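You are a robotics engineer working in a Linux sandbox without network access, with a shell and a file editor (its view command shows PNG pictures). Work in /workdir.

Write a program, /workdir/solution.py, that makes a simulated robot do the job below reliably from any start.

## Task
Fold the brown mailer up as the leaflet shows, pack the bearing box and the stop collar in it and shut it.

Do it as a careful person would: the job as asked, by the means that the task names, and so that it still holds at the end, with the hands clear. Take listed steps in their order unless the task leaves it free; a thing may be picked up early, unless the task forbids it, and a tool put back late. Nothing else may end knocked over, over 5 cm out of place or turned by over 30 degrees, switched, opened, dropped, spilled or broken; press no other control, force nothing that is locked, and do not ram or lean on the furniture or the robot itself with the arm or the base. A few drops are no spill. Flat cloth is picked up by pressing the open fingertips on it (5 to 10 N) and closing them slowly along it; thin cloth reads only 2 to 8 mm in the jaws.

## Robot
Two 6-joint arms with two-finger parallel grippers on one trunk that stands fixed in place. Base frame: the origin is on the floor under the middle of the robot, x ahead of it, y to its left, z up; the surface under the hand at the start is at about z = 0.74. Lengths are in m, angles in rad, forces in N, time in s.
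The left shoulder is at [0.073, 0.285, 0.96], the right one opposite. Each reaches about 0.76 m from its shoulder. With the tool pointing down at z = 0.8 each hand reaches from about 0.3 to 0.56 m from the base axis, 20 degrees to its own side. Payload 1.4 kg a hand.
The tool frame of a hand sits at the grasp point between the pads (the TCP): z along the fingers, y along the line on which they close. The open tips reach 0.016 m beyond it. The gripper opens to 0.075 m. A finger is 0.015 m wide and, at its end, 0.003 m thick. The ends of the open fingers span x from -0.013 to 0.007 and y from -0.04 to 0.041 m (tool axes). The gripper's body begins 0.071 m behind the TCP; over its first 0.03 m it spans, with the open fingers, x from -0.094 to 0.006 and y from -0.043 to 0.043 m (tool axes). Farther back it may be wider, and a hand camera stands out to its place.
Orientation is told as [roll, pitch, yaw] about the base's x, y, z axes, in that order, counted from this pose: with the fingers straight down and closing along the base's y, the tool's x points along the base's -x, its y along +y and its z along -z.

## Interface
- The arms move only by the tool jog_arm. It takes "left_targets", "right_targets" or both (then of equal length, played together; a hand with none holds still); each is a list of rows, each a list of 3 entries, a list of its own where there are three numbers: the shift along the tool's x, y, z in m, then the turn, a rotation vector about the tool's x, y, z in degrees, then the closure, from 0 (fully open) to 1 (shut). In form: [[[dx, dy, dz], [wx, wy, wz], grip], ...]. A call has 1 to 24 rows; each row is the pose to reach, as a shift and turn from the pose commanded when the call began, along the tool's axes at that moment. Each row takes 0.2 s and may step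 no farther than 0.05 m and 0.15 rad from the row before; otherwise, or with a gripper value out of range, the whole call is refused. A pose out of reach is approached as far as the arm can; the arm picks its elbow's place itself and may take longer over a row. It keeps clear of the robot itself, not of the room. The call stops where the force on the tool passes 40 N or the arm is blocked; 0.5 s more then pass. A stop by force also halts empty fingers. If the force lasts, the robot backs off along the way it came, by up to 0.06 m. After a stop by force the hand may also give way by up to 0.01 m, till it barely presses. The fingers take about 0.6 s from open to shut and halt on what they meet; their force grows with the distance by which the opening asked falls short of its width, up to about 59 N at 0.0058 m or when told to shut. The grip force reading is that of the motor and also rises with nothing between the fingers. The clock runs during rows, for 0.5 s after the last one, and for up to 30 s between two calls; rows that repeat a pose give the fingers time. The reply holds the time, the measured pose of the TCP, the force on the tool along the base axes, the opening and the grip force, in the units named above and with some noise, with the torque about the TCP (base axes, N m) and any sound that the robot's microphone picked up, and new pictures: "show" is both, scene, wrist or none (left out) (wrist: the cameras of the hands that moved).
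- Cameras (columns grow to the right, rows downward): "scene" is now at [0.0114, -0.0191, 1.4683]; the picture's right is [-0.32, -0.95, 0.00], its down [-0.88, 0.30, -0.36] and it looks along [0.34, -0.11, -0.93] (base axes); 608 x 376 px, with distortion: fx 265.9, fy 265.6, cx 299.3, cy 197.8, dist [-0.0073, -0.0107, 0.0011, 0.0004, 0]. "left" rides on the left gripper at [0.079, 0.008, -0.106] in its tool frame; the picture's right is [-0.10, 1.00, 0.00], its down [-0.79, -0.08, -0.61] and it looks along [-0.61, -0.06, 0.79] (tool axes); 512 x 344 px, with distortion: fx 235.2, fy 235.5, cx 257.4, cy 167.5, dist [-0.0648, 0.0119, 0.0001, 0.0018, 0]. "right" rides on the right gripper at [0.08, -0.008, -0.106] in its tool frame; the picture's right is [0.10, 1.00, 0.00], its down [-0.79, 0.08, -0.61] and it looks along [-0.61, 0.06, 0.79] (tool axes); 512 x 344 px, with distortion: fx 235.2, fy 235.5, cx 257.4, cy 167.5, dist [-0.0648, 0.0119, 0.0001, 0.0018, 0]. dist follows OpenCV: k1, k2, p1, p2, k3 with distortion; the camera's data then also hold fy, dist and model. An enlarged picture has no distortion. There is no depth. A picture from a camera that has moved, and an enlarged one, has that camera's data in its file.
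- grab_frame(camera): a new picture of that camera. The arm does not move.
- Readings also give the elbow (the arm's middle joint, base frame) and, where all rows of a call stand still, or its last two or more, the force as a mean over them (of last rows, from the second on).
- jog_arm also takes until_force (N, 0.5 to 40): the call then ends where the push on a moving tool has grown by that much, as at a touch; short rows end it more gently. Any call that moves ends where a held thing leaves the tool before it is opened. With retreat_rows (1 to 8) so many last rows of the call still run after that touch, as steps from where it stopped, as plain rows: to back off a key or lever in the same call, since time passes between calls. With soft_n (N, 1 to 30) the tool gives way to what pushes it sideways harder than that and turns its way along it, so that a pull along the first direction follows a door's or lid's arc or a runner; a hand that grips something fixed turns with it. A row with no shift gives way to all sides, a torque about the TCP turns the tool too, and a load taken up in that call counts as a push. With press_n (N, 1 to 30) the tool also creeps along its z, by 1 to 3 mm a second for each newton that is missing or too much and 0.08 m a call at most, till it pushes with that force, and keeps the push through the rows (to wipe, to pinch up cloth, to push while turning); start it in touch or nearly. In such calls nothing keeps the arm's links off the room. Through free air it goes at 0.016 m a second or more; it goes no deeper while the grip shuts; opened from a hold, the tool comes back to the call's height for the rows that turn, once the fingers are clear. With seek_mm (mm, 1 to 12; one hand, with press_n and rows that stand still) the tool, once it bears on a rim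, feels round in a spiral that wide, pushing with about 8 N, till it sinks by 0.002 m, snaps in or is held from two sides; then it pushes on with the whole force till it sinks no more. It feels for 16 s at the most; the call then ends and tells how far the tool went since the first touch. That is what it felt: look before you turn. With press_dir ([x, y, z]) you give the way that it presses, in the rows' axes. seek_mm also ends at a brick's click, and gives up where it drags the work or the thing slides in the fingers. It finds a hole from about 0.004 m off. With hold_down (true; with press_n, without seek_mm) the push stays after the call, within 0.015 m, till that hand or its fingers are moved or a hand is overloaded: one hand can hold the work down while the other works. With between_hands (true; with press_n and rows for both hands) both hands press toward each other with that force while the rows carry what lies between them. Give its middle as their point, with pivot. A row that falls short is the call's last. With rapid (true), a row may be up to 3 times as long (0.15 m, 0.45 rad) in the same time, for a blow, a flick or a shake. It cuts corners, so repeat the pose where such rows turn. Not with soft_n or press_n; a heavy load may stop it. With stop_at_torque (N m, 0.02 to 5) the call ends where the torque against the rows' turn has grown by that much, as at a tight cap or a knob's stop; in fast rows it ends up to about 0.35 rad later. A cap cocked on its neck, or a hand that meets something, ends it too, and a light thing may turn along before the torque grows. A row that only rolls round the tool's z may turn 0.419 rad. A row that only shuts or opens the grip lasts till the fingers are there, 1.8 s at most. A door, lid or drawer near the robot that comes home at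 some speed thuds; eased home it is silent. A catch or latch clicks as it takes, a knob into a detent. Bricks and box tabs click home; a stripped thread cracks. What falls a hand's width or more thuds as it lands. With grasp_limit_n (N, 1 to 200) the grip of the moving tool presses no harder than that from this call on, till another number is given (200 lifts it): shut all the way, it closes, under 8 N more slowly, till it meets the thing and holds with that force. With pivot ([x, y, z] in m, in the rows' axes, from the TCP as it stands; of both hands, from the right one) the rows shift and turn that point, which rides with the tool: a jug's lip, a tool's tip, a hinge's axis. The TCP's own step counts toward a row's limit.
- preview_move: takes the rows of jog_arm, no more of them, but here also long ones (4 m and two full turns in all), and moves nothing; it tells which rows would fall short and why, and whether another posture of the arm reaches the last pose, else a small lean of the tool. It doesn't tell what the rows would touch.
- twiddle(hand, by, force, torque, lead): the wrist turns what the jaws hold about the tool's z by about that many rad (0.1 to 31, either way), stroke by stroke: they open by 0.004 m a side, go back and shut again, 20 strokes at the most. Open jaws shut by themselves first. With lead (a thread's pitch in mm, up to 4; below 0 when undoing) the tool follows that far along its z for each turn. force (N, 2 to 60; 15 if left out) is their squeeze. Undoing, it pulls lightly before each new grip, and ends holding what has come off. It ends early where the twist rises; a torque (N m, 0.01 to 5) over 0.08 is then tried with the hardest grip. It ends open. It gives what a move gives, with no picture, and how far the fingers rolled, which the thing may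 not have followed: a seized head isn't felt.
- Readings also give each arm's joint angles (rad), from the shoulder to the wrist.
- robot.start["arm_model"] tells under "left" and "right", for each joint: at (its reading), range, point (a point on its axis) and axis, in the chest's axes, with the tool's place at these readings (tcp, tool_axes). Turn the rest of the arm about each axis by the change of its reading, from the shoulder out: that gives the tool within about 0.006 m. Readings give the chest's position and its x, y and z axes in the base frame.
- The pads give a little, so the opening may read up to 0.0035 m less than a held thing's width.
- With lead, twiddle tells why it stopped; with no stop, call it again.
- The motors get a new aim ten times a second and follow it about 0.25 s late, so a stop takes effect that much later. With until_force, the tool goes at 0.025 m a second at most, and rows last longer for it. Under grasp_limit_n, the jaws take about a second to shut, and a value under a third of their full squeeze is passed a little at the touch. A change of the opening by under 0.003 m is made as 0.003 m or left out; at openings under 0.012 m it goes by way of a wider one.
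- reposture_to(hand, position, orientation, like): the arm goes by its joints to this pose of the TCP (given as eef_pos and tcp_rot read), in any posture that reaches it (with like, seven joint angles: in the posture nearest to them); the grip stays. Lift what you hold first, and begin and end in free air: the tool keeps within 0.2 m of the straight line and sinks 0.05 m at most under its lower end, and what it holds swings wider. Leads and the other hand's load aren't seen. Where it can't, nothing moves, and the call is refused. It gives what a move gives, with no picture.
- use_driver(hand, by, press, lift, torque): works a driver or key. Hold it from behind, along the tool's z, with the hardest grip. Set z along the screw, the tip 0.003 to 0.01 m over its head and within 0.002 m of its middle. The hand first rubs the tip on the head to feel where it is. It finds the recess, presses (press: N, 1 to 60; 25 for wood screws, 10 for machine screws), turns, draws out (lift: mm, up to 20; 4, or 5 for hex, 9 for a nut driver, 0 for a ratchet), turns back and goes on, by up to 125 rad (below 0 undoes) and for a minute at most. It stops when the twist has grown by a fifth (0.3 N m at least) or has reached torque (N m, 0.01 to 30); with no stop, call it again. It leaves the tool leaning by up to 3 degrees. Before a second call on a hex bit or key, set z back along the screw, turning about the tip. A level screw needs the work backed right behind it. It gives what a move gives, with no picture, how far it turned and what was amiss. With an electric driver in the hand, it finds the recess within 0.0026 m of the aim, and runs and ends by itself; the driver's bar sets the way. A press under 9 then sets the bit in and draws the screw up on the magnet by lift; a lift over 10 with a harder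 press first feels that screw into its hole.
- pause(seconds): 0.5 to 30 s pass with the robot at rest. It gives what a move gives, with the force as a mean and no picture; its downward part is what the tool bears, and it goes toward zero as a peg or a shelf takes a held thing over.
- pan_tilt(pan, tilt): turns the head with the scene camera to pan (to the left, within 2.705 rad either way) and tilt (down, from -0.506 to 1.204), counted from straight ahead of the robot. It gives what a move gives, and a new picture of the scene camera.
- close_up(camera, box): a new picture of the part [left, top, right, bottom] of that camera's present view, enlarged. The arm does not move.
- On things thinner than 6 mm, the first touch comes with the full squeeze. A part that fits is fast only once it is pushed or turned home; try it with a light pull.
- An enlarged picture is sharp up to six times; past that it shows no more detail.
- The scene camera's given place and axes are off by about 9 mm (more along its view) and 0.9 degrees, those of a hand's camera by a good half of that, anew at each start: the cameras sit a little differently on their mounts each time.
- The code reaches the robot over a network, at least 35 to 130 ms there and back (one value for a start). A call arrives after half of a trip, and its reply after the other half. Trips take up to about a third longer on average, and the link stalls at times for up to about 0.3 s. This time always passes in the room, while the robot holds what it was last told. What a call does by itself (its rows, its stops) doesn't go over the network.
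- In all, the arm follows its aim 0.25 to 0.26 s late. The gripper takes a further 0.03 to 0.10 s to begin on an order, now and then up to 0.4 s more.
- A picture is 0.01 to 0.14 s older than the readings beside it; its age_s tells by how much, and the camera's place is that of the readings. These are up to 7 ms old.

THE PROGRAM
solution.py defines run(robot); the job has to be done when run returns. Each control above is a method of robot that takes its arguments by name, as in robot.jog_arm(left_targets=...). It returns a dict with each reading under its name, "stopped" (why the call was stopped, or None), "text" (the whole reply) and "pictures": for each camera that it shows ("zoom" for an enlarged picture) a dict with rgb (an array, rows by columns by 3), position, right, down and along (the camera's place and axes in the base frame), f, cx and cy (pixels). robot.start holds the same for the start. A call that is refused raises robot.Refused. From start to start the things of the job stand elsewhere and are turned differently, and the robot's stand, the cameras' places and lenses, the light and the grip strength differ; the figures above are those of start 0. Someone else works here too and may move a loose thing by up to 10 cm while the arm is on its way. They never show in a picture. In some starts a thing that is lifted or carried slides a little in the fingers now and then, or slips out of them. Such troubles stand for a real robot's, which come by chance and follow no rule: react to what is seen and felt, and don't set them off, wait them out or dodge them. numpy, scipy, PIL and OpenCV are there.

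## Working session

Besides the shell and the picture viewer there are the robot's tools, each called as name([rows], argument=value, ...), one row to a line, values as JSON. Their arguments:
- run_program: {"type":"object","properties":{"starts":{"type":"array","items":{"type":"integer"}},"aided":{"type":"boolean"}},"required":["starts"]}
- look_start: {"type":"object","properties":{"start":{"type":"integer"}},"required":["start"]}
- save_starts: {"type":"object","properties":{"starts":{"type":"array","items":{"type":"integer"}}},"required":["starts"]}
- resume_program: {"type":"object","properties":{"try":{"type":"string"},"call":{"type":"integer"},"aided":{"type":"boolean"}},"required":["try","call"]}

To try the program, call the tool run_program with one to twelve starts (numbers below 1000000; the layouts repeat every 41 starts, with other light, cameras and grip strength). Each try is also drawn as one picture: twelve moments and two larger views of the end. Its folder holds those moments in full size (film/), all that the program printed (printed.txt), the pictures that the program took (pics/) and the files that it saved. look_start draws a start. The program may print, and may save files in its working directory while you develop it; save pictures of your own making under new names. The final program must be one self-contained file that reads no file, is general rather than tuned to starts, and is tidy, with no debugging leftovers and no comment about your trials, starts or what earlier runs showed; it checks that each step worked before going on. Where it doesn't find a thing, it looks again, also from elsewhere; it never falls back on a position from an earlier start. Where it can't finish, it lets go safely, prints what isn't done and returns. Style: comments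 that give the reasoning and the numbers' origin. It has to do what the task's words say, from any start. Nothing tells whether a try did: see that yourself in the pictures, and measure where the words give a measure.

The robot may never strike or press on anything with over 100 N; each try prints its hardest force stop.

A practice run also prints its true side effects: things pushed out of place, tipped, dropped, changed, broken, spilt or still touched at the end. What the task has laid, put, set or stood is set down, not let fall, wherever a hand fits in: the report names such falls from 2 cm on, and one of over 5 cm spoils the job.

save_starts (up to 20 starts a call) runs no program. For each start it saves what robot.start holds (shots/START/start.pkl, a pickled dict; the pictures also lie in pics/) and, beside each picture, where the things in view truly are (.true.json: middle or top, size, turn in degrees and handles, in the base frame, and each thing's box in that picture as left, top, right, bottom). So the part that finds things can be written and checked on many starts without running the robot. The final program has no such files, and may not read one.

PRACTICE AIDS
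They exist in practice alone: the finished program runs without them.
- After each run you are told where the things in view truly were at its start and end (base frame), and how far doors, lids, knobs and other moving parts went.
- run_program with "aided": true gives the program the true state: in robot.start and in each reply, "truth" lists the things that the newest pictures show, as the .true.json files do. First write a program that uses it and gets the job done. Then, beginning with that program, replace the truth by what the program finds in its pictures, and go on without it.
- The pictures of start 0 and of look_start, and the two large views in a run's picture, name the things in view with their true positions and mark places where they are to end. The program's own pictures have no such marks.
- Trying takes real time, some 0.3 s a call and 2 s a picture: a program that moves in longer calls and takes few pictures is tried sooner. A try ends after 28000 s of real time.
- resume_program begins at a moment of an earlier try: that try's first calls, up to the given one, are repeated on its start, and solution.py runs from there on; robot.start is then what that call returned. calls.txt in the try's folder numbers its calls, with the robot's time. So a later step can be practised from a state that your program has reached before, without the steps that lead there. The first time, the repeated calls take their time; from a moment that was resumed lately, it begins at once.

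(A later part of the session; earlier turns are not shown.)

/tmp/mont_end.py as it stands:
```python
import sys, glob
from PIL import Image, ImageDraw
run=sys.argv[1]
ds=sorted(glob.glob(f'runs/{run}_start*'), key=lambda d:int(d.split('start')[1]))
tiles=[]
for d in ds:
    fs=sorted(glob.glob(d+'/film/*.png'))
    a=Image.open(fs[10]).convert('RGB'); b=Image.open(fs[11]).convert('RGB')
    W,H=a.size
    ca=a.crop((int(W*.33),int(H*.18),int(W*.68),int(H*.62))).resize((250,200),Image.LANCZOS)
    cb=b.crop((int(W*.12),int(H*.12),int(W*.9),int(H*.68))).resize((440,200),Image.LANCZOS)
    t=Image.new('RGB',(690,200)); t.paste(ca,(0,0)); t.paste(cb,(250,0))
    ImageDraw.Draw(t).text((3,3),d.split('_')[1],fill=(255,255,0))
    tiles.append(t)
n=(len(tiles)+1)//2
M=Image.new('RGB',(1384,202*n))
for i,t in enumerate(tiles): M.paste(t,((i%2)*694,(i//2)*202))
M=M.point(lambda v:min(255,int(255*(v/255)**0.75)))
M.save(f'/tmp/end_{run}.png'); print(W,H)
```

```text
truly, at the end (base frame, m): brown mailer middle [0.395, -0.012, 0.741], turned -88.0 degrees; bearing box middle [0.386, 0.01, 0.752], turned -178.0 degrees; brown mailer right wall top middle [0.398, -0.102, 0.805], turned to 88.4 degrees (shut 90.0, open 0.0); brown mailer left wall top middle [0.392, 0.078, 0.805], turned to 86.9 degrees (shut 90.0, open 0.0); brown mailer right front ear middle [0.366, -0.103, 0.772], turned to 89.5 degrees (shut 90.0, open 0.0); brown mailer right outer wall middle [0.398, -0.106, 0.773], turned to 89.6 degrees (shut 90.0, open 0.0); brown mailer left front ear middle [0.36, 0.077, 0.772], turned to 89.5 degrees (shut 90.0, open 0.0); brown mailer left outer wall middle [0.391, 0.081, 0.773], turned to 89.6 degrees (shut 90.0, open 0.0); brown mailer right inner wall middle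 [0.397, -0.098, 0.774], turned to 90.9 degrees (shut 90.0, open 0.0); brown mailer right lid wing middle [0.398, -0.093, 0.779], turned to 91.8 degrees (shut 90.0, open 0.0); brown mailer left inner wall middle [0.392, 0.074, 0.774], turned to 92.4 degrees (shut 90.0, open 0.0); brown mailer left lid wing middle [0.393, 0.07, 0.779], turned to 90.7 degrees (shut 90.0, open 0.0); brown mailer lid middle [0.395, -0.012, 0.802], turned to 91.2 degrees (shut 90.0, open 0.0); brown mailer front wall middle [0.338, -0.014, 0.773], turned to 89.2 degrees (shut 90.0, open 0.0); brown mailer tuck flap middle [0.341, -0.014, 0.772], turned to 88.4 degrees (shut 90.0, open 0.0); brown mailer back wall middle [0.45, -0.01, 0.773], turned to 91.2 degrees (shut 90.0, open 0.0)
truly, parts that move: brown mailer right lid wing turns from 90 (shut) to 0 (open) degrees: 0 at the start, 0 to 169.5 on the way, 91.8 at the end; brown mailer tuck flap turns from 90 (shut) to 0 (open) degrees: -0 at the start, -8.5 to 125.6 on the way, 88.4 at the end; brown mailer right inner wall turns from 90 (shut) to 0 (open) degrees: 0 at the start, 0 to 110.9 on the way, 90.9 at the end; brown mailer right wall top turns from 90 (shut) to 0 (open) degrees: 0 at the start, -0.3 to 98.1 on the way, 88.4 at the end; brown mailer right back ear turns from 90 (shut) to 0 (open) degrees: 0 at the start, -78 to 172 on the way, 89.5 at the end; brown mailer lid turns from 90 (shut) to 0 (open) degrees: -0 at the start, -63.8 to 91.2 on the way, 91.2 at the end; brown mailer right outer wall turns from 90 (shut) to 0 (open) degrees: -0 at the start, -4.6 to 90.4 on the way, 89.6 at the end; brown mailer back wall turns from 90 (shut) to 0 (open) degrees: -0 at the start, -0 to 162.2 on the way, 91.2 at the end
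ear_in has not worked: right front ear at 85 degrees, front at 77 degrees, back at 78 degrees
The mailer is folded, packed and shut.

start 2065: the program ran to its end; ended at 1026 s after 535 calls; force stops 0; side effects: none; picture: runs/103_start2065/film.png
truly, at the start (base frame, m): brown mailer middle [0.259, -0.116, 0.741], turned -60.0 degrees; bearing box middle [0.312, 0.119, 0.749], turned 51.0 degrees; brown mailer inside top [0.263, -0.114, 0.743], turned -60.0 degrees; stop collar middle [0.243, -0.358, 0.748], turned -69.0 degrees; brown mailer left back ear middle [0.277, 0.027, 0.741], turned to 0.0 degrees (shut 90.0, open 0.0); brown mailer right inner wall middle [0.356, -0.284, 0.741], turned to 0.0 degrees (shut 90.0, open 0.0); brown mailer right wall top middle [0.339, -0.254, 0.741], turned to 0.0 degrees (shut 90.0, open 0.0); brown mailer right outer wall middle [0.322, -0.224, 0.741], turned to -0.0 degrees (shut 90.0, open 0.0); brown mailer left outer wall middle [0.197, -0.008, 0.741], turned to -0.0 degrees (shut 90.0, open 0.0); brown mailer right front ear middle [0.242, -0.259, 0.741], turned to -0.0 degrees (shut 90.0, open 0.0); brown mailer back wall middle [0.336, -0.072, 0.741], turned to -0.0 degrees (shut 90.0, open 0.0); brown mailer left wall top middle [0.179, 0.023, 0.741], turned to 0.0 degrees (shut 90.0, open 0.0); brown mailer left lid wing middle [0.358, 0.063, 0.741], turned to 0.0 degrees (shut 90.0, open 0.0); brown mailer left inner wall middle [0.162, 0.052, 0.741], turned to 0.0 degrees (shut 90.0, open 0.0); brown mailer right back ear middle [0.392, -0.172, 0.741], turned to 0.0 degrees (shut 90.0, open 0.0); brown mailer lid middle [0.41, -0.028, 0.741], turned to -0.0 degrees (shut 90.0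, open 0.0)
truly, at the end (base frame, m): brown mailer middle [0.386, -0.011, 0.741], turned -89.0 degrees; bearing box middle [0.381, 0.01, 0.752], turned 1.0 degrees; brown mailer right wall top middle [0.387, -0.101, 0.805], turned to 87.0 degrees (shut 90.0, open 0.0); brown mailer left wall top middle [0.385, 0.079, 0.805], turned to 88.4 degrees (shut 90.0, open 0.0); brown mailer right front ear middle [0.355, -0.102, 0.772], turned to 89.5 degrees (shut 90.0, open 0.0); brown mailer right outer wall middle [0.387, -0.105, 0.773], turned to 89.6 degrees (shut 90.0, open 0.0); brown mailer left outer wall middle [0.385, 0.082, 0.773], turned to 89.6 degrees (shut 90.0, open 0.0); brown mailer left front ear middle [0.353, 0.079, 0.772], turned to 89.5 degrees (shut 90.0, open 0.0); brown mailer right inner wall middle [0.387, -0.098, 0.774], turned to 92.3 degrees (shut 90.0, open 0.0); brown mailer right lid wing middle [0.388, -0.093, 0.779], turned to 91.0 degrees (shut 90.0, open 0.0); brown mailer left inner wall middle [0.385, 0.075, 0.774], turned to 90.9 degrees (shut 90.0, open 0.0); brown mailer left lid wing middle [0.386, 0.07, 0.779], turned to 91.8 degrees (shut 90.0, open 0.0); brown mailer lid middle [0.386, -0.011, 0.802], turned to 91.2 degrees (shut 90.0, open 0.0); brown mailer front wall middle [0.329, -0.012, 0.773], turned to 89.2 degrees (shut 90.0, open 0.0); brown mailer tuck flap middle [0.332, -0.012, 0.772], turned to 88.4 degrees (shut 90.0, open 0.0); brown mailer back wall middle [0.442, -0.011, 0.773], turned to 91.2 degrees (shut 90.0, open 0.0)
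truly, parts that move: brown mailer left back ear turns from 90 (shut) to 0 (open) degrees: 0 at the start, -77.8 to 163.9 on the way, 89.5 at the end; brown mailer right inner wall turns from 90 (shut) to 0 (open) degrees: 0 at the start, -0.4 to 110.3 on the way, 92.3 at the end; brown mailer right wall top turns from 90 (shut) to 0 (open) degrees: 0 at the start, -0.9 to 98 on the way, 87 at the end; brown mailer right outer wall turns from 90 (shut) to 0 (open) degrees: -0 at the start, -2.9 to 90.4 on the way, 89.6 at the end; brown mailer left outer wall turns from 90 (shut) to 0 (open) degrees: -0 at the start, -1.5 to 90.4 on the way, 89.6 at the end; brown mailer right front ear turns from 90 (shut) to 0 (open) degrees: -0 at the start, -73.4 to 157.5 on the way, 89.5 at the end; brown mailer back wall turns from 90 (shut) to 0 (open) degrees: -0 at the start, -0 to 162.1 on the way, 91.2 at the end; brown mailer left wall top turns from 90 (shut) to 0 (open) degrees: 0 at the start, -0.5 to 97.9 on the way, 88.4 at the end
The mailer is folded, packed and shut.

start 2066: the program ran to its end; ended at 1006 s after 537 calls; force stops 0; side effects: none; picture: runs/103_start2066/film.png
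truly, at the start (base frame, m): brown mailer middle [0.481, 0.015, 0.741], turned -65.0 degrees; bearing box middle [0.53, 0.336, 0.749], turned 149.0 degrees; brown mailer inside top [0.484, 0.016, 0.743], turned -65.0 degrees; stop collar middle [0.475, -0.233, 0.748], turned 179.0 degrees; brown mailer left inner wall middle [0.398, 0.19, 0.741], turned to 0.0 degrees (shut 90.0, open 0.0); brown mailer right front ear middle [0.452, -0.126, 0.741], turned to -0.0 degrees (shut 90.0, open 0.0)
truly, at the end (base frame, m): brown mailer middle [0.411, -0.011, 0.741], turned -91.0 degrees; bearing box middle [0.402, 0.01, 0.752], turned 179.0 degrees; brown mailer right wall top middle [0.41, -0.101, 0.805], turned to 87.5 degrees (shut 90.0, open 0.0); brown mailer left wall top middle [0.412, 0.079, 0.805], turned to 86.8 degrees (shut 90.0, open 0.0); brown mailer left front ear middle [0.38, 0.08, 0.772], turned to 89.5 degrees (shut 90.0, open 0.0); brown mailer right front ear middle [0.378, -0.101, 0.772], turned to 89.5 degrees (shut 90.0, open 0.0); brown mailer right outer wall middle [0.41, -0.104, 0.773], turned to 89.6 degrees (shut 90.0, open 0.0); brown mailer left outer wall middle [0.412, 0.083, 0.773], turned to 89.6 degrees (shut 90.0, open 0.0); brown mailer right inner wall middle [0.41, -0.097, 0.774], turned to 91.8 degrees (shut 90.0, open 0.0); brown mailer right lid wing middle [0.411, -0.093, 0.779], turned to 90.6 degrees (shut 90.0, open 0.0); brown mailer left inner wall middle [0.412, 0.076, 0.774], turned to 92.5 degrees (shut 90.0, open 0.0); brown mailer left lid wing middle [0.413, 0.071, 0.779], turned to 90.0 degrees (shut 90.0, open 0.0); brown mailer lid middle [0.411, -0.011, 0.802], turned to 91.2 degrees (shut 90.0, open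 0.0); brown mailer front wall middle [0.354, -0.01, 0.773], turned to 89.2 degrees (shut 90.0, open 0.0); brown mailer tuck flap middle [0.357, -0.01, 0.772], turned to 88.4 degrees (shut 90.0, open 0.0); brown mailer back wall middle [0.467, -0.011, 0.773], turned to 91.2 degrees (shut 90.0, open 0.0)
truly, parts that move: brown mailer left inner wall turns from 90 (shut) to 0 (open) degrees: 0 at the start, 0 to 110.6 on the way, 92.5 at the end; brown mailer right front ear turns from 90 (shut) to 0 (open) degrees: -0 at the start, -67.6 to 151 on the way, 89.5 at the end; brown mailer left front ear turns from 90 (shut) to 0 (open) degrees: -0 at the start, -67.6 to 157 on the way, 89.5 at the end; brown mailer front wall turns from 90 (shut) to 0 (open) degrees: 0 at the start, 0 to 159 on the way, 89.2 at the end; brown mailer left outer wall turns from 90 (shut) to 0 (open) degrees: -0 at the start, -1.8 to 90.4 on the way, 89.6 at the end; brown mailer left wall top turns from 90 (shut) to 0 (open) degrees: 0 at the start, -0.5 to 97.7 on the way, 86.8 at the end; brown mailer left back ear turns from 90 (shut) to 0 (open) degrees: 0 at the start, -78.3 to 167.6 on the way, 89.5 at the end; brown mailer back wall turns from 90 (shut) to 0 (open) degrees: -0 at the start, -0 to 162.3 on the way, 91.2 at the end
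The mailer is folded, packed and shut.

start 2067: the program ran to its end; ended at 1000 s after 539 calls; force stops 0; side effects: none; picture: runs/103_start2067/film.png
truly, at the start (base frame, m): brown mailer middle [0.416, -0.052, 0.741], turned -105.0 degrees; bearing box middle [0.534, 0.222, 0.749], turned 45.0 degrees; brown mailer inside top [0.42, -0.053, 0.743], turned -105.0 degrees; stop collar middle [0.528, -0.239, 0.748], turned 26.0 degrees; brown mailer right inner wall middle [0.367, -0.24, 0.742], turned to -0.0 degrees (shut 90.0, open 0.0); brown mailer right wall top middle [0.376, -0.207, 0.742], turned to -0.0 degrees (shut 90.0, open 0.0); brown mailer right outer wall middle [0.385, -0.173, 0.742], turned to 0.0 degrees (shut 90.0, open 0.0); brown mailer right front ear middle [0.303, -0.141, 0.742], turned to 0.0 degrees (shut 90.0, open 0.0); brown mailer left inner wall middle [0.465, 0.136, 0.742], turned to 0.0 degrees (shut 90.0, open 0.0)
truly, at the end (base frame, m): brown mailer middle [0.367, -0.056, 0.741], turned -96.0 degrees; bearing box middle [0.362, -0.034, 0.752], turned 83.0 degrees; brown mailer right wall top middle [0.357, -0.145, 0.805], turned to 87.3 degrees (shut 90.0, open 0.0); brown mailer left wall top middle [0.377, 0.034, 0.805], turned to 87.3 degrees (shut 90.0, open 0.0); brown mailer left front ear middle [0.345, 0.037, 0.772], turned to 89.5 degrees (shut 90.0, open 0.0); brown mailer right outer wall middle [0.357, -0.149, 0.773], turned to 89.6 degrees (shut 90.0, open 0.0); brown mailer left outer wall middle [0.377, 0.037, 0.773], turned to 89.6 degrees (shut 90.0, open 0.0); brown mailer left inner wall middle [0.377, 0.03, 0.774], turned to 92.0 degrees (shut 90.0, open 0.0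); brown mailer right lid wing middle [0.359, -0.137, 0.779], turned to 90.3 degrees (shut 90.0, open 0.0); brown mailer right inner wall middle [0.358, -0.141, 0.774], turned to 92.0 degrees (shut 90.0, open 0.0); brown mailer left lid wing middle [0.377, 0.025, 0.779], turned to 91.3 degrees (shut 90.0, open 0.0); brown mailer right front ear middle [0.326, -0.142, 0.772], turned to 89.5 degrees (shut 90.0, open 0.0); brown mailer lid middle [0.367, -0.056, 0.802], turned to 91.2 degrees (shut 90.0, open 0.0); brown mailer front wall middle [0.31, -0.049, 0.773], turned to 89.2 degrees (shut 90.0, open 0.0); brown mailer tuck flap middle [0.313, -0.05, 0.772], turned to 88.4 degrees (shut 90.0, open 0.0); brown mailer back wall middle [0.423, -0.062, 0.773], turned to 91.2 degrees (shut 90.0, open 0.0)
truly, parts that move: brown mailer right inner wall turns from 90 (shut) to 0 (open) degrees: -0 at the start, -0 to 109.8 on the way, 92 at the end; brown mailer right wall top turns from 90 (shut) to 0 (open) degrees: -0 at the start, -0.4 to 98 on the way, 87.3 at the end; brown mailer right outer wall turns from 90 (shut) to 0 (open) degrees: 0 at the start, -1.6 to 90.4 on the way, 89.6 at the end; brown mailer right front ear turns from 90 (shut) to 0 (open) degrees: 0 at the start, -72.2 to 158 on the way, 89.5 at the end; brown mailer left inner wall turns from 90 (shut) to 0 (open) degrees: 0 at the start, 0 to 110 on the way, 92 at the end; brown mailer front wall turns from 90 (shut) to 0 (open) degrees: 0 at the start, 0 to 160.6 on the way, 89.2 at the end; brown mailer back wall turns from 90 (shut) to 0 (open) degrees: 0 at the start, 0 to 162.4 on the way, 91.2 at the end; brown mailer left outer wall turns from 90 (shut) to 0 (open) degrees: 0 at the start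, -2.3 to 90.4 on the way, 89.6 at the end
stow was broken off: stopped in row 9 (left hand): the held thing left the tool; the commanded pose is now the measured one
The mailer is folded, packed and shut.

start 2068: the program ran to its end; ended at 667 s after 358 calls; force stops 0; side effects: none; picture: runs/103_start2068/film.png
truly, at the start (base frame, m): brown mailer middle [0.4, -0.054, 0.741], turned -75.0 degrees; bearing box middle [0.478, 0.237, 0.749], turned 67.0 degrees; brown mailer inside top [0.404, -0.053, 0.743], turned -75.0 degrees; stop collar middle [0.357, -0.361, 0.748], turned 18.0 degrees; brown mailer right front ear middle [0.347, -0.188, 0.741], turned to -0.0 degrees (shut 90.0, open 0.0); brown mailer front wall middle [0.316, -0.077, 0.741], turned to 0.0 degrees (shut 90.0, open 0.0); brown mailer right outer wall middle [0.433, -0.175, 0.741], turned to -0.0 degrees (shut 90.0, open 0.0); brown mailer right wall top middle [0.442, -0.208, 0.741], turned to 0.0 degrees (shut 90.0, open 0.0); brown mailer right inner wall middle [0.451, -0.241, 0.741], turned to 0.0 degrees (shut 90.0, open 0.0); brown mailer left front ear middle [0.287, 0.034, 0.741], turned to -0.0 degrees (shut 90.0, open 0.0); brown mailer right back ear middle [0.514, -0.142, 0.741], turned to 0.0 degrees (shut 90.0, open 0.0); brown mailer back wall middle [0.485, -0.031, 0.741], turned to -0.0 degrees (shut 90.0, open 0.0); brown mailer left outer wall middle [0.368, 0.067, 0.741], turned to -0.0 degrees (shut 90.0, open 0.0); brown mailer left wall top middle [0.359, 0.1, 0.741], turned to 0.0 degrees (shut 90.0, open 0.0); brown mailer left back ear middle [0.454, 0.08, 0.741], turned to 0.0 degrees (shut 90.0, open 0.0); brown mailer left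 inner wall middle [0.35, 0.133, 0.741], turned to 0.0 degrees (shut 90.0, open 0.0)
truly, at the end (base frame, m): brown mailer middle [0.418, -0.032, 0.794], turned -96.0 degrees; bearing box middle [0.479, 0.359, 0.749], turned 90.0 degrees; brown mailer inside top [0.421, -0.032, 0.791], turned -96.0 degrees; stop collar middle [0.341, -0.42, 0.748], turned 17.0 degrees; brown mailer right inner wall middle [0.401, -0.225, 0.796], turned to 0.9 degrees (shut 90.0, open 0.0); brown mailer right wall top middle [0.403, -0.191, 0.795], turned to 1.0 degrees (shut 90.0, open 0.0); brown mailer left wall top middle [0.479, 0.094, 0.813], turned to 48.5 degrees (shut 90.0, open 0.0); brown mailer left outer wall middle [0.452, 0.078, 0.803], turned to 52.2 degrees (shut 90.0, open 0.0); brown mailer left inner wall middle [0.486, 0.063, 0.817], turned to 65.5 degrees (shut 90.0, open 0.0); brown mailer right outer wall middle [0.406, -0.156, 0.794], turned to 0.8 degrees (shut 90.0, open 0.0); brown mailer right front ear middle [0.426, -0.127, 0.839], turned to 80.3 degrees (shut 90.0, open 0.0); brown mailer left back ear middle [0.468, 0.055, 0.774], turned to 88.0 degrees (shut 90.0, open 0.0); brown mailer front wall middle [0.424, -0.032, 0.861], turned to 83.2 degrees (shut 90.0, open 0.0); brown mailer right back ear middle [0.45, -0.128, 0.775], turned to 83.4 degrees (shut 90.0, open 0.0); brown mailer left lid wing middle [0.563, 0.06, 0.754], turned to -0.1 degrees (shut 90.0, open 0.0); brown mailer right lid wing middle [0.544, -0.149, 0.763], turned to 18.0 degrees (shut 90.0, open 0.0)
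truly, parts that move: brown mailer right front ear turns from 90 (shut) to 0 (open) degrees: -0 at the start, -75.9 to 156 on the way, 80.3 at the end; brown mailer front wall turns from 90 (shut) to 0 (open) degrees: 0 at the start, 0 to 162.5 on the way, 83.2 at the end; brown mailer right outer wall turns from 90 (shut) to 0 (open) degrees: -0 at the start, -2 to 0.8 on the way, 0.8 at the end; brown mailer right wall top turns from 90 (shut) to 0 (open) degrees: 0 at the start, -0.3 to 1 on the way, 1 at the end; brown mailer right inner wall turns from 90 (shut) to 0 (open) degrees: 0 at the start, 0 to 0.9 on the way, 0.9 at the end; brown mailer left front ear turns from 90 (shut) to 0 (open) degrees: -0 at the start, -75.9 to 161.9 on the way, 84.1 at the end; brown mailer right back ear turns from 90 (shut) to 0 (open) degrees: 0 at the start, -78.5 to 163 on the way, 83.4 at the end; brown mailer back wall turns from 90 (shut) to 0 (open) degrees: -0 at the start, -0 to 162.4 on the way, 86.7 at the end
side_wall has not worked: left outer at 52 degrees, lid at -19 degrees
side_wall was broken off: stopped in row 5 (left hand): the held thing left the tool; the commanded pose is now the measured one
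Gave up: the mailer does not look as it should. Not done: side wall left, press home left, side wall right, press home right, packing, fold wing left, fold wing right, shut right.

start 2069: the program ran to its end; ended at 981 s after 513 calls; force stops 0; side effects: none; picture: runs/103_start2069/film.png
truly, at the start (base frame, m): brown mailer middle [0.452, 0.018, 0.741], turned -118.0 degrees; bearing box middle [0.379, 0.386, 0.749], turned -52.0 degrees; brown mailer inside top [0.455, 0.016, 0.743], turned -118.0 degrees; stop collar middle [0.551, -0.345, 0.748], turned 74.0 degrees; brown mailer left front ear middle [0.428, 0.16, 0.741], turned to -0.0 degrees (shut 90.0, open 0.0); brown mailer front wall middle [0.374, 0.058, 0.741], turned to 0.0 degrees (shut 90.0, open 0.0); brown mailer right inner wall middle [0.362, -0.155, 0.741], turned to 0.0 degrees (shut 90.0, open 0.0); brown mailer right wall top middle [0.378, -0.124, 0.741], turned to 0.0 degrees (shut 90.0, open 0.0); brown mailer right front ear middle [0.322, -0.044, 0.741], turned to -0.0 degrees (shut 90.0, open 0.0); brown mailer right outer wall middle [0.394, -0.093, 0.741], turned to -0.0 degrees (shut 90.0, open 0.0); brown mailer left outer wall middle [0.51, 0.128, 0.741], turned to -0.0 degrees (shut 90.0, open 0.0); brown mailer left wall top middle [0.526, 0.159, 0.741], turned to 0.0 degrees (shut 90.0, open 0.0); brown mailer left inner wall middle [0.542, 0.19, 0.741], turned to 0.0 degrees (shut 90.0, open 0.0); brown mailer right back ear middle [0.475, -0.125, 0.741], turned to 0.0 degrees (shut 90.0, open 0.0); brown mailer left back ear middle [0.582, 0.079, 0.741], turned to 0.0 degrees (shut 90.0, open 0.0); brown mailer back wall middle [0.53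, -0.023, 0.741], turned to -0.0 degrees (shut 90.0, open 0.0)
truly, at the end (base frame, m): brown mailer middle [0.377, -0.041, 0.741], turned -94.0 degrees; bearing box middle [0.373, -0.019, 0.752], turned -94.0 degrees; brown mailer right wall top middle [0.37, -0.131, 0.805], turned to 87.4 degrees (shut 90.0, open 0.0); brown mailer left wall top middle [0.384, 0.049, 0.805], turned to 87.4 degrees (shut 90.0, open 0.0); brown mailer right outer wall middle [0.37, -0.135, 0.773], turned to 89.6 degrees (shut 90.0, open 0.0); brown mailer left front ear middle [0.352, 0.051, 0.772], turned to 89.5 degrees (shut 90.0, open 0.0); brown mailer right front ear middle [0.338, -0.129, 0.772], turned to 89.5 degrees (shut 90.0, open 0.0); brown mailer left outer wall middle [0.384, 0.052, 0.773], turned to 89.6 degrees (shut 90.0, open 0.0); brown mailer right inner wall middle [0.37, -0.128, 0.774], turned to 91.9 degrees (shut 90.0, open 0.0); brown mailer right lid wing middle [0.372, -0.123, 0.779], turned to 90.2 degrees (shut 90.0, open 0.0); brown mailer left inner wall middle [0.384, 0.045, 0.774], turned to 92.0 degrees (shut 90.0, open 0.0); brown mailer left lid wing middle [0.384, 0.04, 0.779], turned to 92.0 degrees (shut 90.0, open 0.0); brown mailer lid middle [0.377, -0.041, 0.802], turned to 91.2 degrees (shut 90.0, open 0.0); brown mailer front wall middle [0.32, -0.037, 0.773], turned to 89.2 degrees (shut 90.0, open 0.0); brown mailer tuck flap middle [0.323, -0.037, 0.772], turned to 88.4 degrees (shut 90.0, open 0.0); brown mailer back wall middle [0.433, -0.046, 0.773], turned to 91.2 degrees (shut 90.0, open 0.0)
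truly, parts that move: brown mailer left front ear turns from 90 (shut) to 0 (open) degrees: -0 at the start, -73.6 to 171.6 on the way, 89.5 at the end; brown mailer front wall turns from 90 (shut) to 0 (open) degrees: 0 at the start, 0 to 162.2 on the way, 89.2 at the end; brown mailer right inner wall turns from 90 (shut) to 0 (open) degrees: 0 at the start, -0.1 to 110.1 on the way, 91.9 at the end; brown mailer right wall top turns from 90 (shut) to 0 (open) degrees: 0 at the start, -0.4 to 97.9 on the way, 87.4 at the end; brown mailer right front ear turns from 90 (shut) to 0 (open) degrees: -0 at the start, -73.6 to 157.1 on the way, 89.5 at the end; brown mailer right outer wall turns from 90 (shut) to 0 (open) degrees: -0 at the start, -0.8 to 90.4 on the way, 89.6 at the end; brown mailer left outer wall turns from 90 (shut) to 0 (open) degrees: -0 at the start, -2.7 to 90.4 on the way, 89.6 at the end; brown mailer left wall top turns from 90 (shut) to 0 (open) degrees: 0 at the start, -1.6 to 97.7 on the way, 87.4 at the end
The mailer is folded, packed and shut.

start 2070: the program ran to its end; ended at 996 s after 547 calls; force stops 0; side effects: none; picture: runs/103_start2070/film.png
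truly, at the start (base frame, m): brown mailer middle [0.396, -0.191, 0.741], turned 29.0 degrees; bearing box middle [0.628, 0.224, 0.749], turned -86.0 degrees; brown mailer inside top [0.394, -0.188, 0.743], turned 29.0 degrees; stop collar middle [0.606, -0.318, 0.748], turned -142.0 degrees; brown mailer left front ear middle [0.337, -0.322, 0.741], turned to -0.0 degrees (shut 90.0, open 0.0); brown mailer left inner wall middle [0.226, -0.285, 0.741], turned to -0.0 degrees (shut 90.0, open 0.0); brown mailer left wall top middle [0.256, -0.268, 0.741], turned to -0.0 degrees (shut 90.0, open 0.0); brown mailer left outer wall middle [0.287, -0.251, 0.741], turned to -0.0 degrees (shut 90.0, open 0.0); brown mailer front wall middle [0.439, -0.268, 0.741], turned to 0.0 degrees (shut 90.0, open 0.0); brown mailer left back ear middle [0.254, -0.171, 0.741], turned to 0.0 degrees (shut 90.0, open 0.0); brown mailer tuck flap middle [0.272, 0.034, 0.741], turned to -0.0 degrees (shut 90.0, open 0.0)
truly, at the end (base frame, m): brown mailer middle [0.353, -0.026, 0.741], turned -91.0 degrees; bearing box middle [0.348, -0.006, 0.752], turned -92.0 degrees; brown mailer left wall top middle [0.355, 0.064, 0.805], turned to 89.6 degrees (shut 90.0, open 0.0); brown mailer right wall top middle [0.35, -0.117, 0.805], turned to 87.3 degrees (shut 90.0, open 0.0); brown mailer left outer wall middle [0.355, 0.067, 0.773], turned to 89.6 degrees (shut 90.0, open 0.0); brown mailer right outer wall middle [0.35, -0.12, 0.773], turned to 89.6 degrees (shut 90.0, open 0.0); brown mailer left front ear middle [0.323, 0.065, 0.772], turned to 89.5 degrees (shut 90.0, open 0.0); brown mailer left inner wall middle [0.355, 0.06, 0.774], turned to 89.7 degrees (shut 90.0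, open 0.0); brown mailer left lid wing middle [0.356, 0.055, 0.779], turned to 91.6 degrees (shut 90.0, open 0.0); brown mailer right front ear middle [0.318, -0.116, 0.772], turned to 89.5 degrees (shut 90.0, open 0.0); brown mailer right lid wing middle [0.351, -0.108, 0.779], turned to 89.9 degrees (shut 90.0, open 0.0); brown mailer right inner wall middle [0.35, -0.113, 0.774], turned to 92.0 degrees (shut 90.0, open 0.0); brown mailer lid middle [0.353, -0.026, 0.802], turned to 91.2 degrees (shut 90.0, open 0.0); brown mailer front wall middle [0.296, -0.025, 0.773], turned to 89.2 degrees (shut 90.0, open 0.0); brown mailer tuck flap middle [0.299, -0.025, 0.772], turned to 88.4 degrees (shut 90.0, open 0.0); brown mailer back wall middle [0.408, -0.028, 0.773], turned to 91.2 degrees (shut 90.0, open 0.0)
truly, parts that move: brown mailer left front ear turns from 90 (shut) to 0 (open) degrees: -0 at the start, -76.5 to 166.5 on the way, 89.5 at the end; brown mailer left inner wall turns from 90 (shut) to 0 (open) degrees: -0 at the start, -0 to 110.5 on the way, 89.7 at the end; brown mailer left wall top turns from 90 (shut) to 0 (open) degrees: -0 at the start, -0.5 to 97.8 on the way, 89.6 at the end; brown mailer left outer wall turns from 90 (shut) to 0 (open) degrees: -0 at the start, -1.4 to 90.4 on the way, 89.6 at the end; brown mailer front wall turns from 90 (shut) to 0 (open) degrees: 0 at the start, 0 to 162.6 on the way, 89.2 at the end; brown mailer left back ear turns from 90 (shut) to 0 (open) degrees: 0 at the start, -78.6 to 171.7 on the way, 89.5 at the end; brown mailer tuck flap turns from 90 (shut) to 0 (open) degrees: -0 at the start, -10.9 to 113.9 on the way, 88.4 at the end; brown mailer back wall turns from 90 (shut) to 0 (open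) degrees: -0 at the start, -0 to 162.5 on the way, 91.2 at the end
The mailer is folded, packed and shut.

start 2071: the program ran to its end; ended at 994 s after 543 calls; force stops 0; side effects: none; picture: runs/103_start2071/film.png
truly, at the start (base frame, m): brown mailer middle [0.297, -0.15, 0.741], turned -91.0 degrees; bearing box middle [0.437, 0.158, 0.749], turned -86.0 degrees; brown mailer inside top [0.301, -0.15, 0.743], turned -91.0 degrees; stop collar middle [0.372, -0.384, 0.748], turned -163.0 degrees; brown mailer left wall top middle [0.3, 0.01, 0.741], turned to 0.0 degrees (shut 90.0, open 0.0); brown mailer left outer wall middle [0.299, -0.025, 0.741], turned to -0.0 degrees (shut 90.0, open 0.0); brown mailer left inner wall middle [0.3, 0.044, 0.741], turned to 0.0 degrees (shut 90.0, open 0.0); brown mailer left front ear middle [0.212, -0.033, 0.741], turned to -0.0 degrees (shut 90.0, open 0.0); brown mailer left back ear middle [0.385, -0.036, 0.741], turned to 0.0 degrees (shut 90.0, open 0.0); brown mailer front wall middle [0.209, -0.148, 0.741], turned to 0.0 degrees (shut 90.0, open 0.0); brown mailer back wall middle [0.385, -0.151, 0.741], turned to -0.0 degrees (shut 90.0, open 0.0); brown mailer left lid wing middle [0.473, -0.047, 0.741], turned to 0.0 degrees (shut 90.0, open 0.0); brown mailer lid middle [0.471, -0.153, 0.741], turned to -0.0 degrees (shut 90.0, open 0.0); brown mailer right inner wall middle [0.294, -0.344, 0.741], turned to 0.0 degrees (shut 90.0, open 0.0); brown mailer right front ear middle [0.208, -0.263, 0.741], turned to -0.0 degrees (shut 90.0, open 0.0); brown mailer right outer wall middle [0.295, -0.275, 0.741], turned to -0.0 degrees (shut 90.0, open 0.0)
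truly, at the end (base frame, m): brown mailer middle [0.38, -0.01, 0.741], turned -88.0 degrees; bearing box middle [0.372, 0.011, 0.752], turned 1.0 degrees; brown mailer left wall top middle [0.377, 0.08, 0.805], turned to 88.4 degrees (shut 90.0, open 0.0); brown mailer right wall top middle [0.382, -0.1, 0.805], turned to 88.5 degrees (shut 90.0, open 0.0); brown mailer left outer wall middle [0.377, 0.083, 0.773], turned to 89.6 degrees (shut 90.0, open 0.0); brown mailer right front ear middle [0.35, -0.101, 0.772], turned to 89.5 degrees (shut 90.0, open 0.0); brown mailer right outer wall middle [0.382, -0.104, 0.773], turned to 89.6 degrees (shut 90.0, open 0.0); brown mailer left front ear middle [0.345, 0.079, 0.772], turned to 89.5 degrees (shut 90.0, open 0.0); brown mailer left inner wall middle [0.377, 0.076, 0.774], turned to 90.9 degrees (shut 90.0, open 0.0); brown mailer right lid wing middle [0.383, -0.092, 0.779], turned to 89.4 degrees (shut 90.0, open 0.0); brown mailer left lid wing middle [0.378, 0.071, 0.779], turned to 91.0 degrees (shut 90.0, open 0.0); brown mailer right inner wall middle [0.382, -0.097, 0.774], turned to 90.9 degrees (shut 90.0, open 0.0); brown mailer right back ear middle [0.413, -0.099, 0.771], turned to 89.5 degrees (shut 90.0, open 0.0); brown mailer lid middle [0.38, -0.01, 0.802], turned to 91.2 degrees (shut 90.0, open 0.0); brown mailer front wall middle [0.323, -0.012, 0.773], turned to 89.2 degrees (shut 90.0, open 0.0); brown mailer tuck flap middle [0.326, -0.012, 0.772], turned to 88.4 degrees (shut 90.0, open 0.0)
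truly, parts that move: brown mailer left wall top turns from 90 (shut) to 0 (open) degrees: 0 at the start, -3.2 to 97.8 on the way, 88.4 at the end; brown mailer left outer wall turns from 90 (shut) to 0 (open) degrees: -0 at the start, -1.4 to 90.4 on the way, 89.6 at the end; brown mailer left inner wall turns from 90 (shut) to 0 (open) degrees: 0 at the start, 0 to 104.6 on the way, 90.9 at the end; brown mailer left front ear turns from 90 (shut) to 0 (open) degrees: -0 at the start, -72 to 164.3 on the way, 89.5 at the end; brown mailer left back ear turns from 90 (shut) to 0 (open) degrees: 0 at the start, -77.9 to 168.4 on the way, 89.5 at the end; brown mailer front wall turns from 90 (shut) to 0 (open) degrees: 0 at the start, 0 to 160.1 on the way, 89.2 at the end; brown mailer back wall turns from 90 (shut) to 0 (open) degrees: -0 at the start, -0 to 162.2 on the way, 91.2 at the end; brown mailer left lid wing turns from 90 (shut) to 0 (open) degrees: 0 at the start, 0 to 170.1 on the way, 91 at the end
The mailer is folded, packed and shut.

start 2072: the program ran to its end; ended at 1072 s after 576 calls; force stops 0; side effects: none; picture: runs/103_start2072/film.png
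truly, at the start (base frame, m): brown mailer middle [0.284, -0.023, 0.741], turned -117.0 degrees; bearing box middle [0.476, 0.315, 0.749], turned 137.0 degrees; brown mailer inside top [0.287, -0.025, 0.743], turned -117.0 degrees; stop collar middle [0.321, -0.251, 0.748], turned 112.0 degrees; brown mailer right back ear middle [0.31, -0.164, 0.741], turned to 0.0 degrees (shut 90.0, open 0.0); brown mailer right outer wall middle [0.228, -0.135, 0.741], turned to -0.0 degrees (shut 90.0, open 0.0); brown mailer right wall top middle [0.212, -0.166, 0.741], turned to 0.0 degrees (shut 90.0, open 0.0); brown mailer right inner wall middle [0.197, -0.197, 0.741], turned to 0.0 degrees (shut 90.0, open 0.0); brown mailer right lid wing middle [0.393, -0.195, 0.741], turned to 0.0 degrees (shut 90.0, open 0.0); brown mailer back wall middle [0.363, -0.062, 0.741], turned to -0.0 degrees (shut 90.0, open 0.0); brown mailer right front ear middle [0.155, -0.087, 0.741], turned to -0.0 degrees (shut 90.0, open 0.0); brown mailer lid middle [0.44, -0.101, 0.741], turned to -0.0 degrees (shut 90.0, open 0.0); brown mailer front wall middle [0.205, 0.016, 0.741], turned to 0.0 degrees (shut 90.0, open 0.0); brown mailer tuck flap middle [0.514, -0.138, 0.741], turned to -0.0 degrees (shut 90.0, open 0.0); brown mailer left back ear middle [0.412, 0.041, 0.741], turned to 0.0 degrees (shut 90.0, open 0.0); brown mailer left lid wing middle [0.487, -0.007, 0.741], turned to 0.0 degrees (shut 90.0, open 0.0)
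truly, at the end (base frame, m): brown mailer middle [0.358, -0.009, 0.741], turned -87.0 degrees; bearing box middle [0.35, 0.012, 0.752], turned -177.0 degrees; brown mailer right wall top middle [0.363, -0.099, 0.805], turned to 88.6 degrees (shut 90.0, open 0.0); brown mailer left wall top middle [0.352, 0.081, 0.804], turned to 93.0 degrees (shut 90.0, open 0.0); brown mailer right outer wall middle [0.363, -0.102, 0.773], turned to 89.6 degrees (shut 90.0, open 0.0); brown mailer left outer wall middle [0.352, 0.084, 0.773], turned to 89.6 degrees (shut 90.0, open 0.0); brown mailer right front ear middle [0.331, -0.101, 0.772], turned to 89.5 degrees (shut 90.0, open 0.0); brown mailer right inner wall middle [0.362, -0.095, 0.774], turned to 90.8 degrees (shut 90.0, open 0.0); brown mailer right lid wing middle [0.363, -0.09, 0.779], turned to 91.6 degrees (shut 90.0, open 0.0); brown mailer left front ear middle [0.321, 0.079, 0.772], turned to 89.5 degrees (shut 90.0, open 0.0); brown mailer left lid wing middle [0.354, 0.072, 0.779], turned to 91.4 degrees (shut 90.0, open 0.0); brown mailer left inner wall middle [0.353, 0.077, 0.773], turned to 86.4 degrees (shut 90.0, open 0.0); brown mailer lid middle [0.358, -0.009, 0.802], turned to 91.2 degrees (shut 90.0, open 0.0); brown mailer front wall middle [0.301, -0.012, 0.773], turned to 89.2 degrees (shut 90.0, open 0.0); brown mailer tuck flap middle [0.304, -0.012, 0.772], turned to 88.4 degrees (shut 90.0, open 0.0); brown mailer back wall middle [0.413, -0.006, 0.773], turned to 91.2 degrees (shut 90.0, open 0.0)
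truly, parts that move: brown mailer right back ear turns from 90 (shut) to 0 (open) degrees: 0 at the start, -78.1 to 161.5 on the way, 89.5 at the end; brown mailer right outer wall turns from 90 (shut) to 0 (open) degrees: -0 at the start, -1.4 to 90.4 on the way, 89.6 at the end; brown mailer right wall top turns from 90 (shut) to 0 (open) degrees: 0 at the start, -0.3 to 98 on the way, 88.6 at the end; brown mailer right inner wall turns from 90 (shut) to 0 (open) degrees: 0 at the start, -0.1 to 105.8 on the way, 90.8 at the end; brown mailer right lid wing turns from 90 (shut) to 0 (open) degrees: 0 at the start, 0 to 171 on the way, 91.6 at the end; brown mailer back wall turns from 90 (shut) to 0 (open) degrees: -0 at the start, -0 to 162.2 on the way, 91.2 at the end; brown mailer right front ear turns from 90 (shut) to 0 (open) degrees: -0 at the start, -70.5 to 159.9 on the way, 89.5 at the end; brown mailer lid turns from 90 (shut) to 0 (open) degrees: -0 at the start, -62.2 to 91.2 on the way, 91.2 at the end
lift_front was broken off: the finger did not catch the edge of the card
lift_front has not worked: front at 3 degrees, back at 40 degrees
The mailer is folded, packed and shut.

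start 2073: the program ran to its end; ended at 1083 s after 554 calls; force stops 0; side effects: none; picture: runs/103_start2073/film.png
truly, at the start (base frame, m): brown mailer middle [0.451, -0.241, 0.741], turned -8.0 degrees; bearing box middle [0.316, 0.016, 0.749], turned -88.0 degrees; brown mailer inside top [0.451, -0.237, 0.743], turned -8.0 degrees; stop collar middle [0.615, -0.434, 0.748], turned 177.0 degrees; brown mailer left front ear middle [0.324, -0.31, 0.741], turned to -0.0 degrees (shut 90.0, open 0.0); brown mailer left lid wing middle [0.372, -0.053, 0.741], turned to 0.0 degrees (shut 90.0, open 0.0); brown mailer left inner wall middle [0.259, -0.212, 0.741], turned to -0.0 degrees (shut 90.0, open 0.0); brown mailer left wall top middle [0.293, -0.218, 0.741], turned to -0.0 degrees (shut 90.0, open 0.0); brown mailer left back ear middle [0.35, -0.138, 0.741], turned to 0.0 degrees (shut 90.0, open 0.0); brown mailer left outer wall middle [0.327, -0.223, 0.741], turned to -0.0 degrees (shut 90.0, open 0.0); brown mailer front wall middle [0.438, -0.328, 0.741], turned to 0.0 degrees (shut 90.0, open 0.0); brown mailer lid middle [0.476, -0.069, 0.741], turned to -0.0 degrees (shut 90.0, open 0.0); brown mailer tuck flap middle [0.489, 0.013, 0.741], turned to -0.0 degrees (shut 90.0, open 0.0); brown mailer back wall middle [0.464, -0.154, 0.741], turned to -0.0 degrees (shut 90.0, open 0.0); brown mailer right front ear middle [0.552, -0.344, 0.741], turned to -0.0 degrees (shut 90.0, open 0.0); brown mailer right lid wing middle [0.581, -0.084, 0.741], turned to 0.0 degrees (shut 90.0, open 0.0)
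truly, at the end (base frame, m): brown mailer middle [0.391, -0.01, 0.741], turned -89.0 degrees; bearing box middle [0.387, 0.011, 0.752], turned -179.0 degrees; brown mailer right wall top middle [0.393, -0.1, 0.805], turned to 87.3 degrees (shut 90.0, open 0.0); brown mailer left wall top middle [0.389, 0.08, 0.805], turned to 87.4 degrees (shut 90.0, open 0.0); brown mailer right front ear middle [0.361, -0.101, 0.772], turned to 89.5 degrees (shut 90.0, open 0.0); brown mailer right outer wall middle [0.393, -0.103, 0.773], turned to 89.6 degrees (shut 90.0, open 0.0); brown mailer left outer wall middle [0.389, 0.084, 0.773], turned to 89.6 degrees (shut 90.0, open 0.0); brown mailer left front ear middle [0.357, 0.08, 0.772], turned to 89.5 degrees (shut 90.0, open 0.0); brown mailer right inner wall middle [0.393, -0.096, 0.774], turned to 92.0 degrees (shut 90.0, open 0.0); brown mailer left inner wall middle [0.389, 0.076, 0.774], turned to 91.9 degrees (shut 90.0, open 0.0); brown mailer right lid wing middle [0.393, -0.091, 0.779], turned to 91.5 degrees (shut 90.0, open 0.0); brown mailer left lid wing middle [0.39, 0.072, 0.779], turned to 90.4 degrees (shut 90.0, open 0.0); brown mailer lid middle [0.391, -0.01, 0.802], turned to 91.2 degrees (shut 90.0, open 0.0); brown mailer front wall middle [0.334, -0.011, 0.773], turned to 89.2 degrees (shut 90.0, open 0.0); brown mailer tuck flap middle [0.337, -0.011, 0.772], turned to 88.4 degrees (shut 90.0, open 0.0); brown mailer back wall middle [0.447, -0.009, 0.773], turned to 91.2 degrees (shut 90.0, open 0.0)
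truly, parts that move: brown mailer left front ear turns from 90 (shut) to 0 (open) degrees: -0 at the start, -74.3 to 172 on the way, 89.5 at the end; brown mailer left lid wing turns from 90 (shut) to 0 (open) degrees: 0 at the start, 0 to 168.7 on the way, 90.4 at the end; brown mailer left inner wall turns from 90 (shut) to 0 (open) degrees: -0 at the start, -0 to 110.8 on the way, 91.9 at the end; brown mailer left wall top turns from 90 (shut) to 0 (open) degrees: -0 at the start, -0.5 to 97.9 on the way, 87.4 at the end; brown mailer left back ear turns from 90 (shut) to 0 (open) degrees: 0 at the start, -78.7 to 169.2 on the way, 89.5 at the end; brown mailer left outer wall turns from 90 (shut) to 0 (open) degrees: -0 at the start, -1.8 to 90.4 on the way, 89.6 at the end; brown mailer front wall turns from 90 (shut) to 0 (open) degrees: 0 at the start, 0 to 162.2 on the way, 89.2 at the end; brown mailer lid turns from 90 (shut) to 0 (open) degrees: -0 at the start, -62.8 to 91.2 on the way, 91.2 at the end
lift_front was broken off: the finger did not catch the edge of the card
lift_front has not worked: front at 7 degrees, back at 46 degrees
The mailer is folded, packed and shut.
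```

```bash
cd /workdir; python /tmp/mont_end.py 103; ls runs | tail -20; ls runs/103_start2068 | head -30; cat runs/103_start2068/printed.txt | tail -40
```

```text
640 400
102_start2054
102_start2055
102_start2056
102_start2057
102_start2058
102_start2059
102_start2060
102_start2061
103_start2062
103_start2063
103_start2064
103_start2065
103_start2066
103_start2067
103_start2068
103_start2069
103_start2070
103_start2071
103_start2072
103_start2073
calls.txt
film
film.png
pics
printed.txt
solution.py
side_wall has not worked: left outer at 52 degrees, lid at -19 degrees
side_wall was broken off: stopped in row 5 (left hand): the held thing left the tool; the commanded pose is now the measured one
Gave up: the mailer does not look as it should. Not done: side wall left, press home left, side wall right, press home right, packing, fold wing left, fold wing right, shut right.
```

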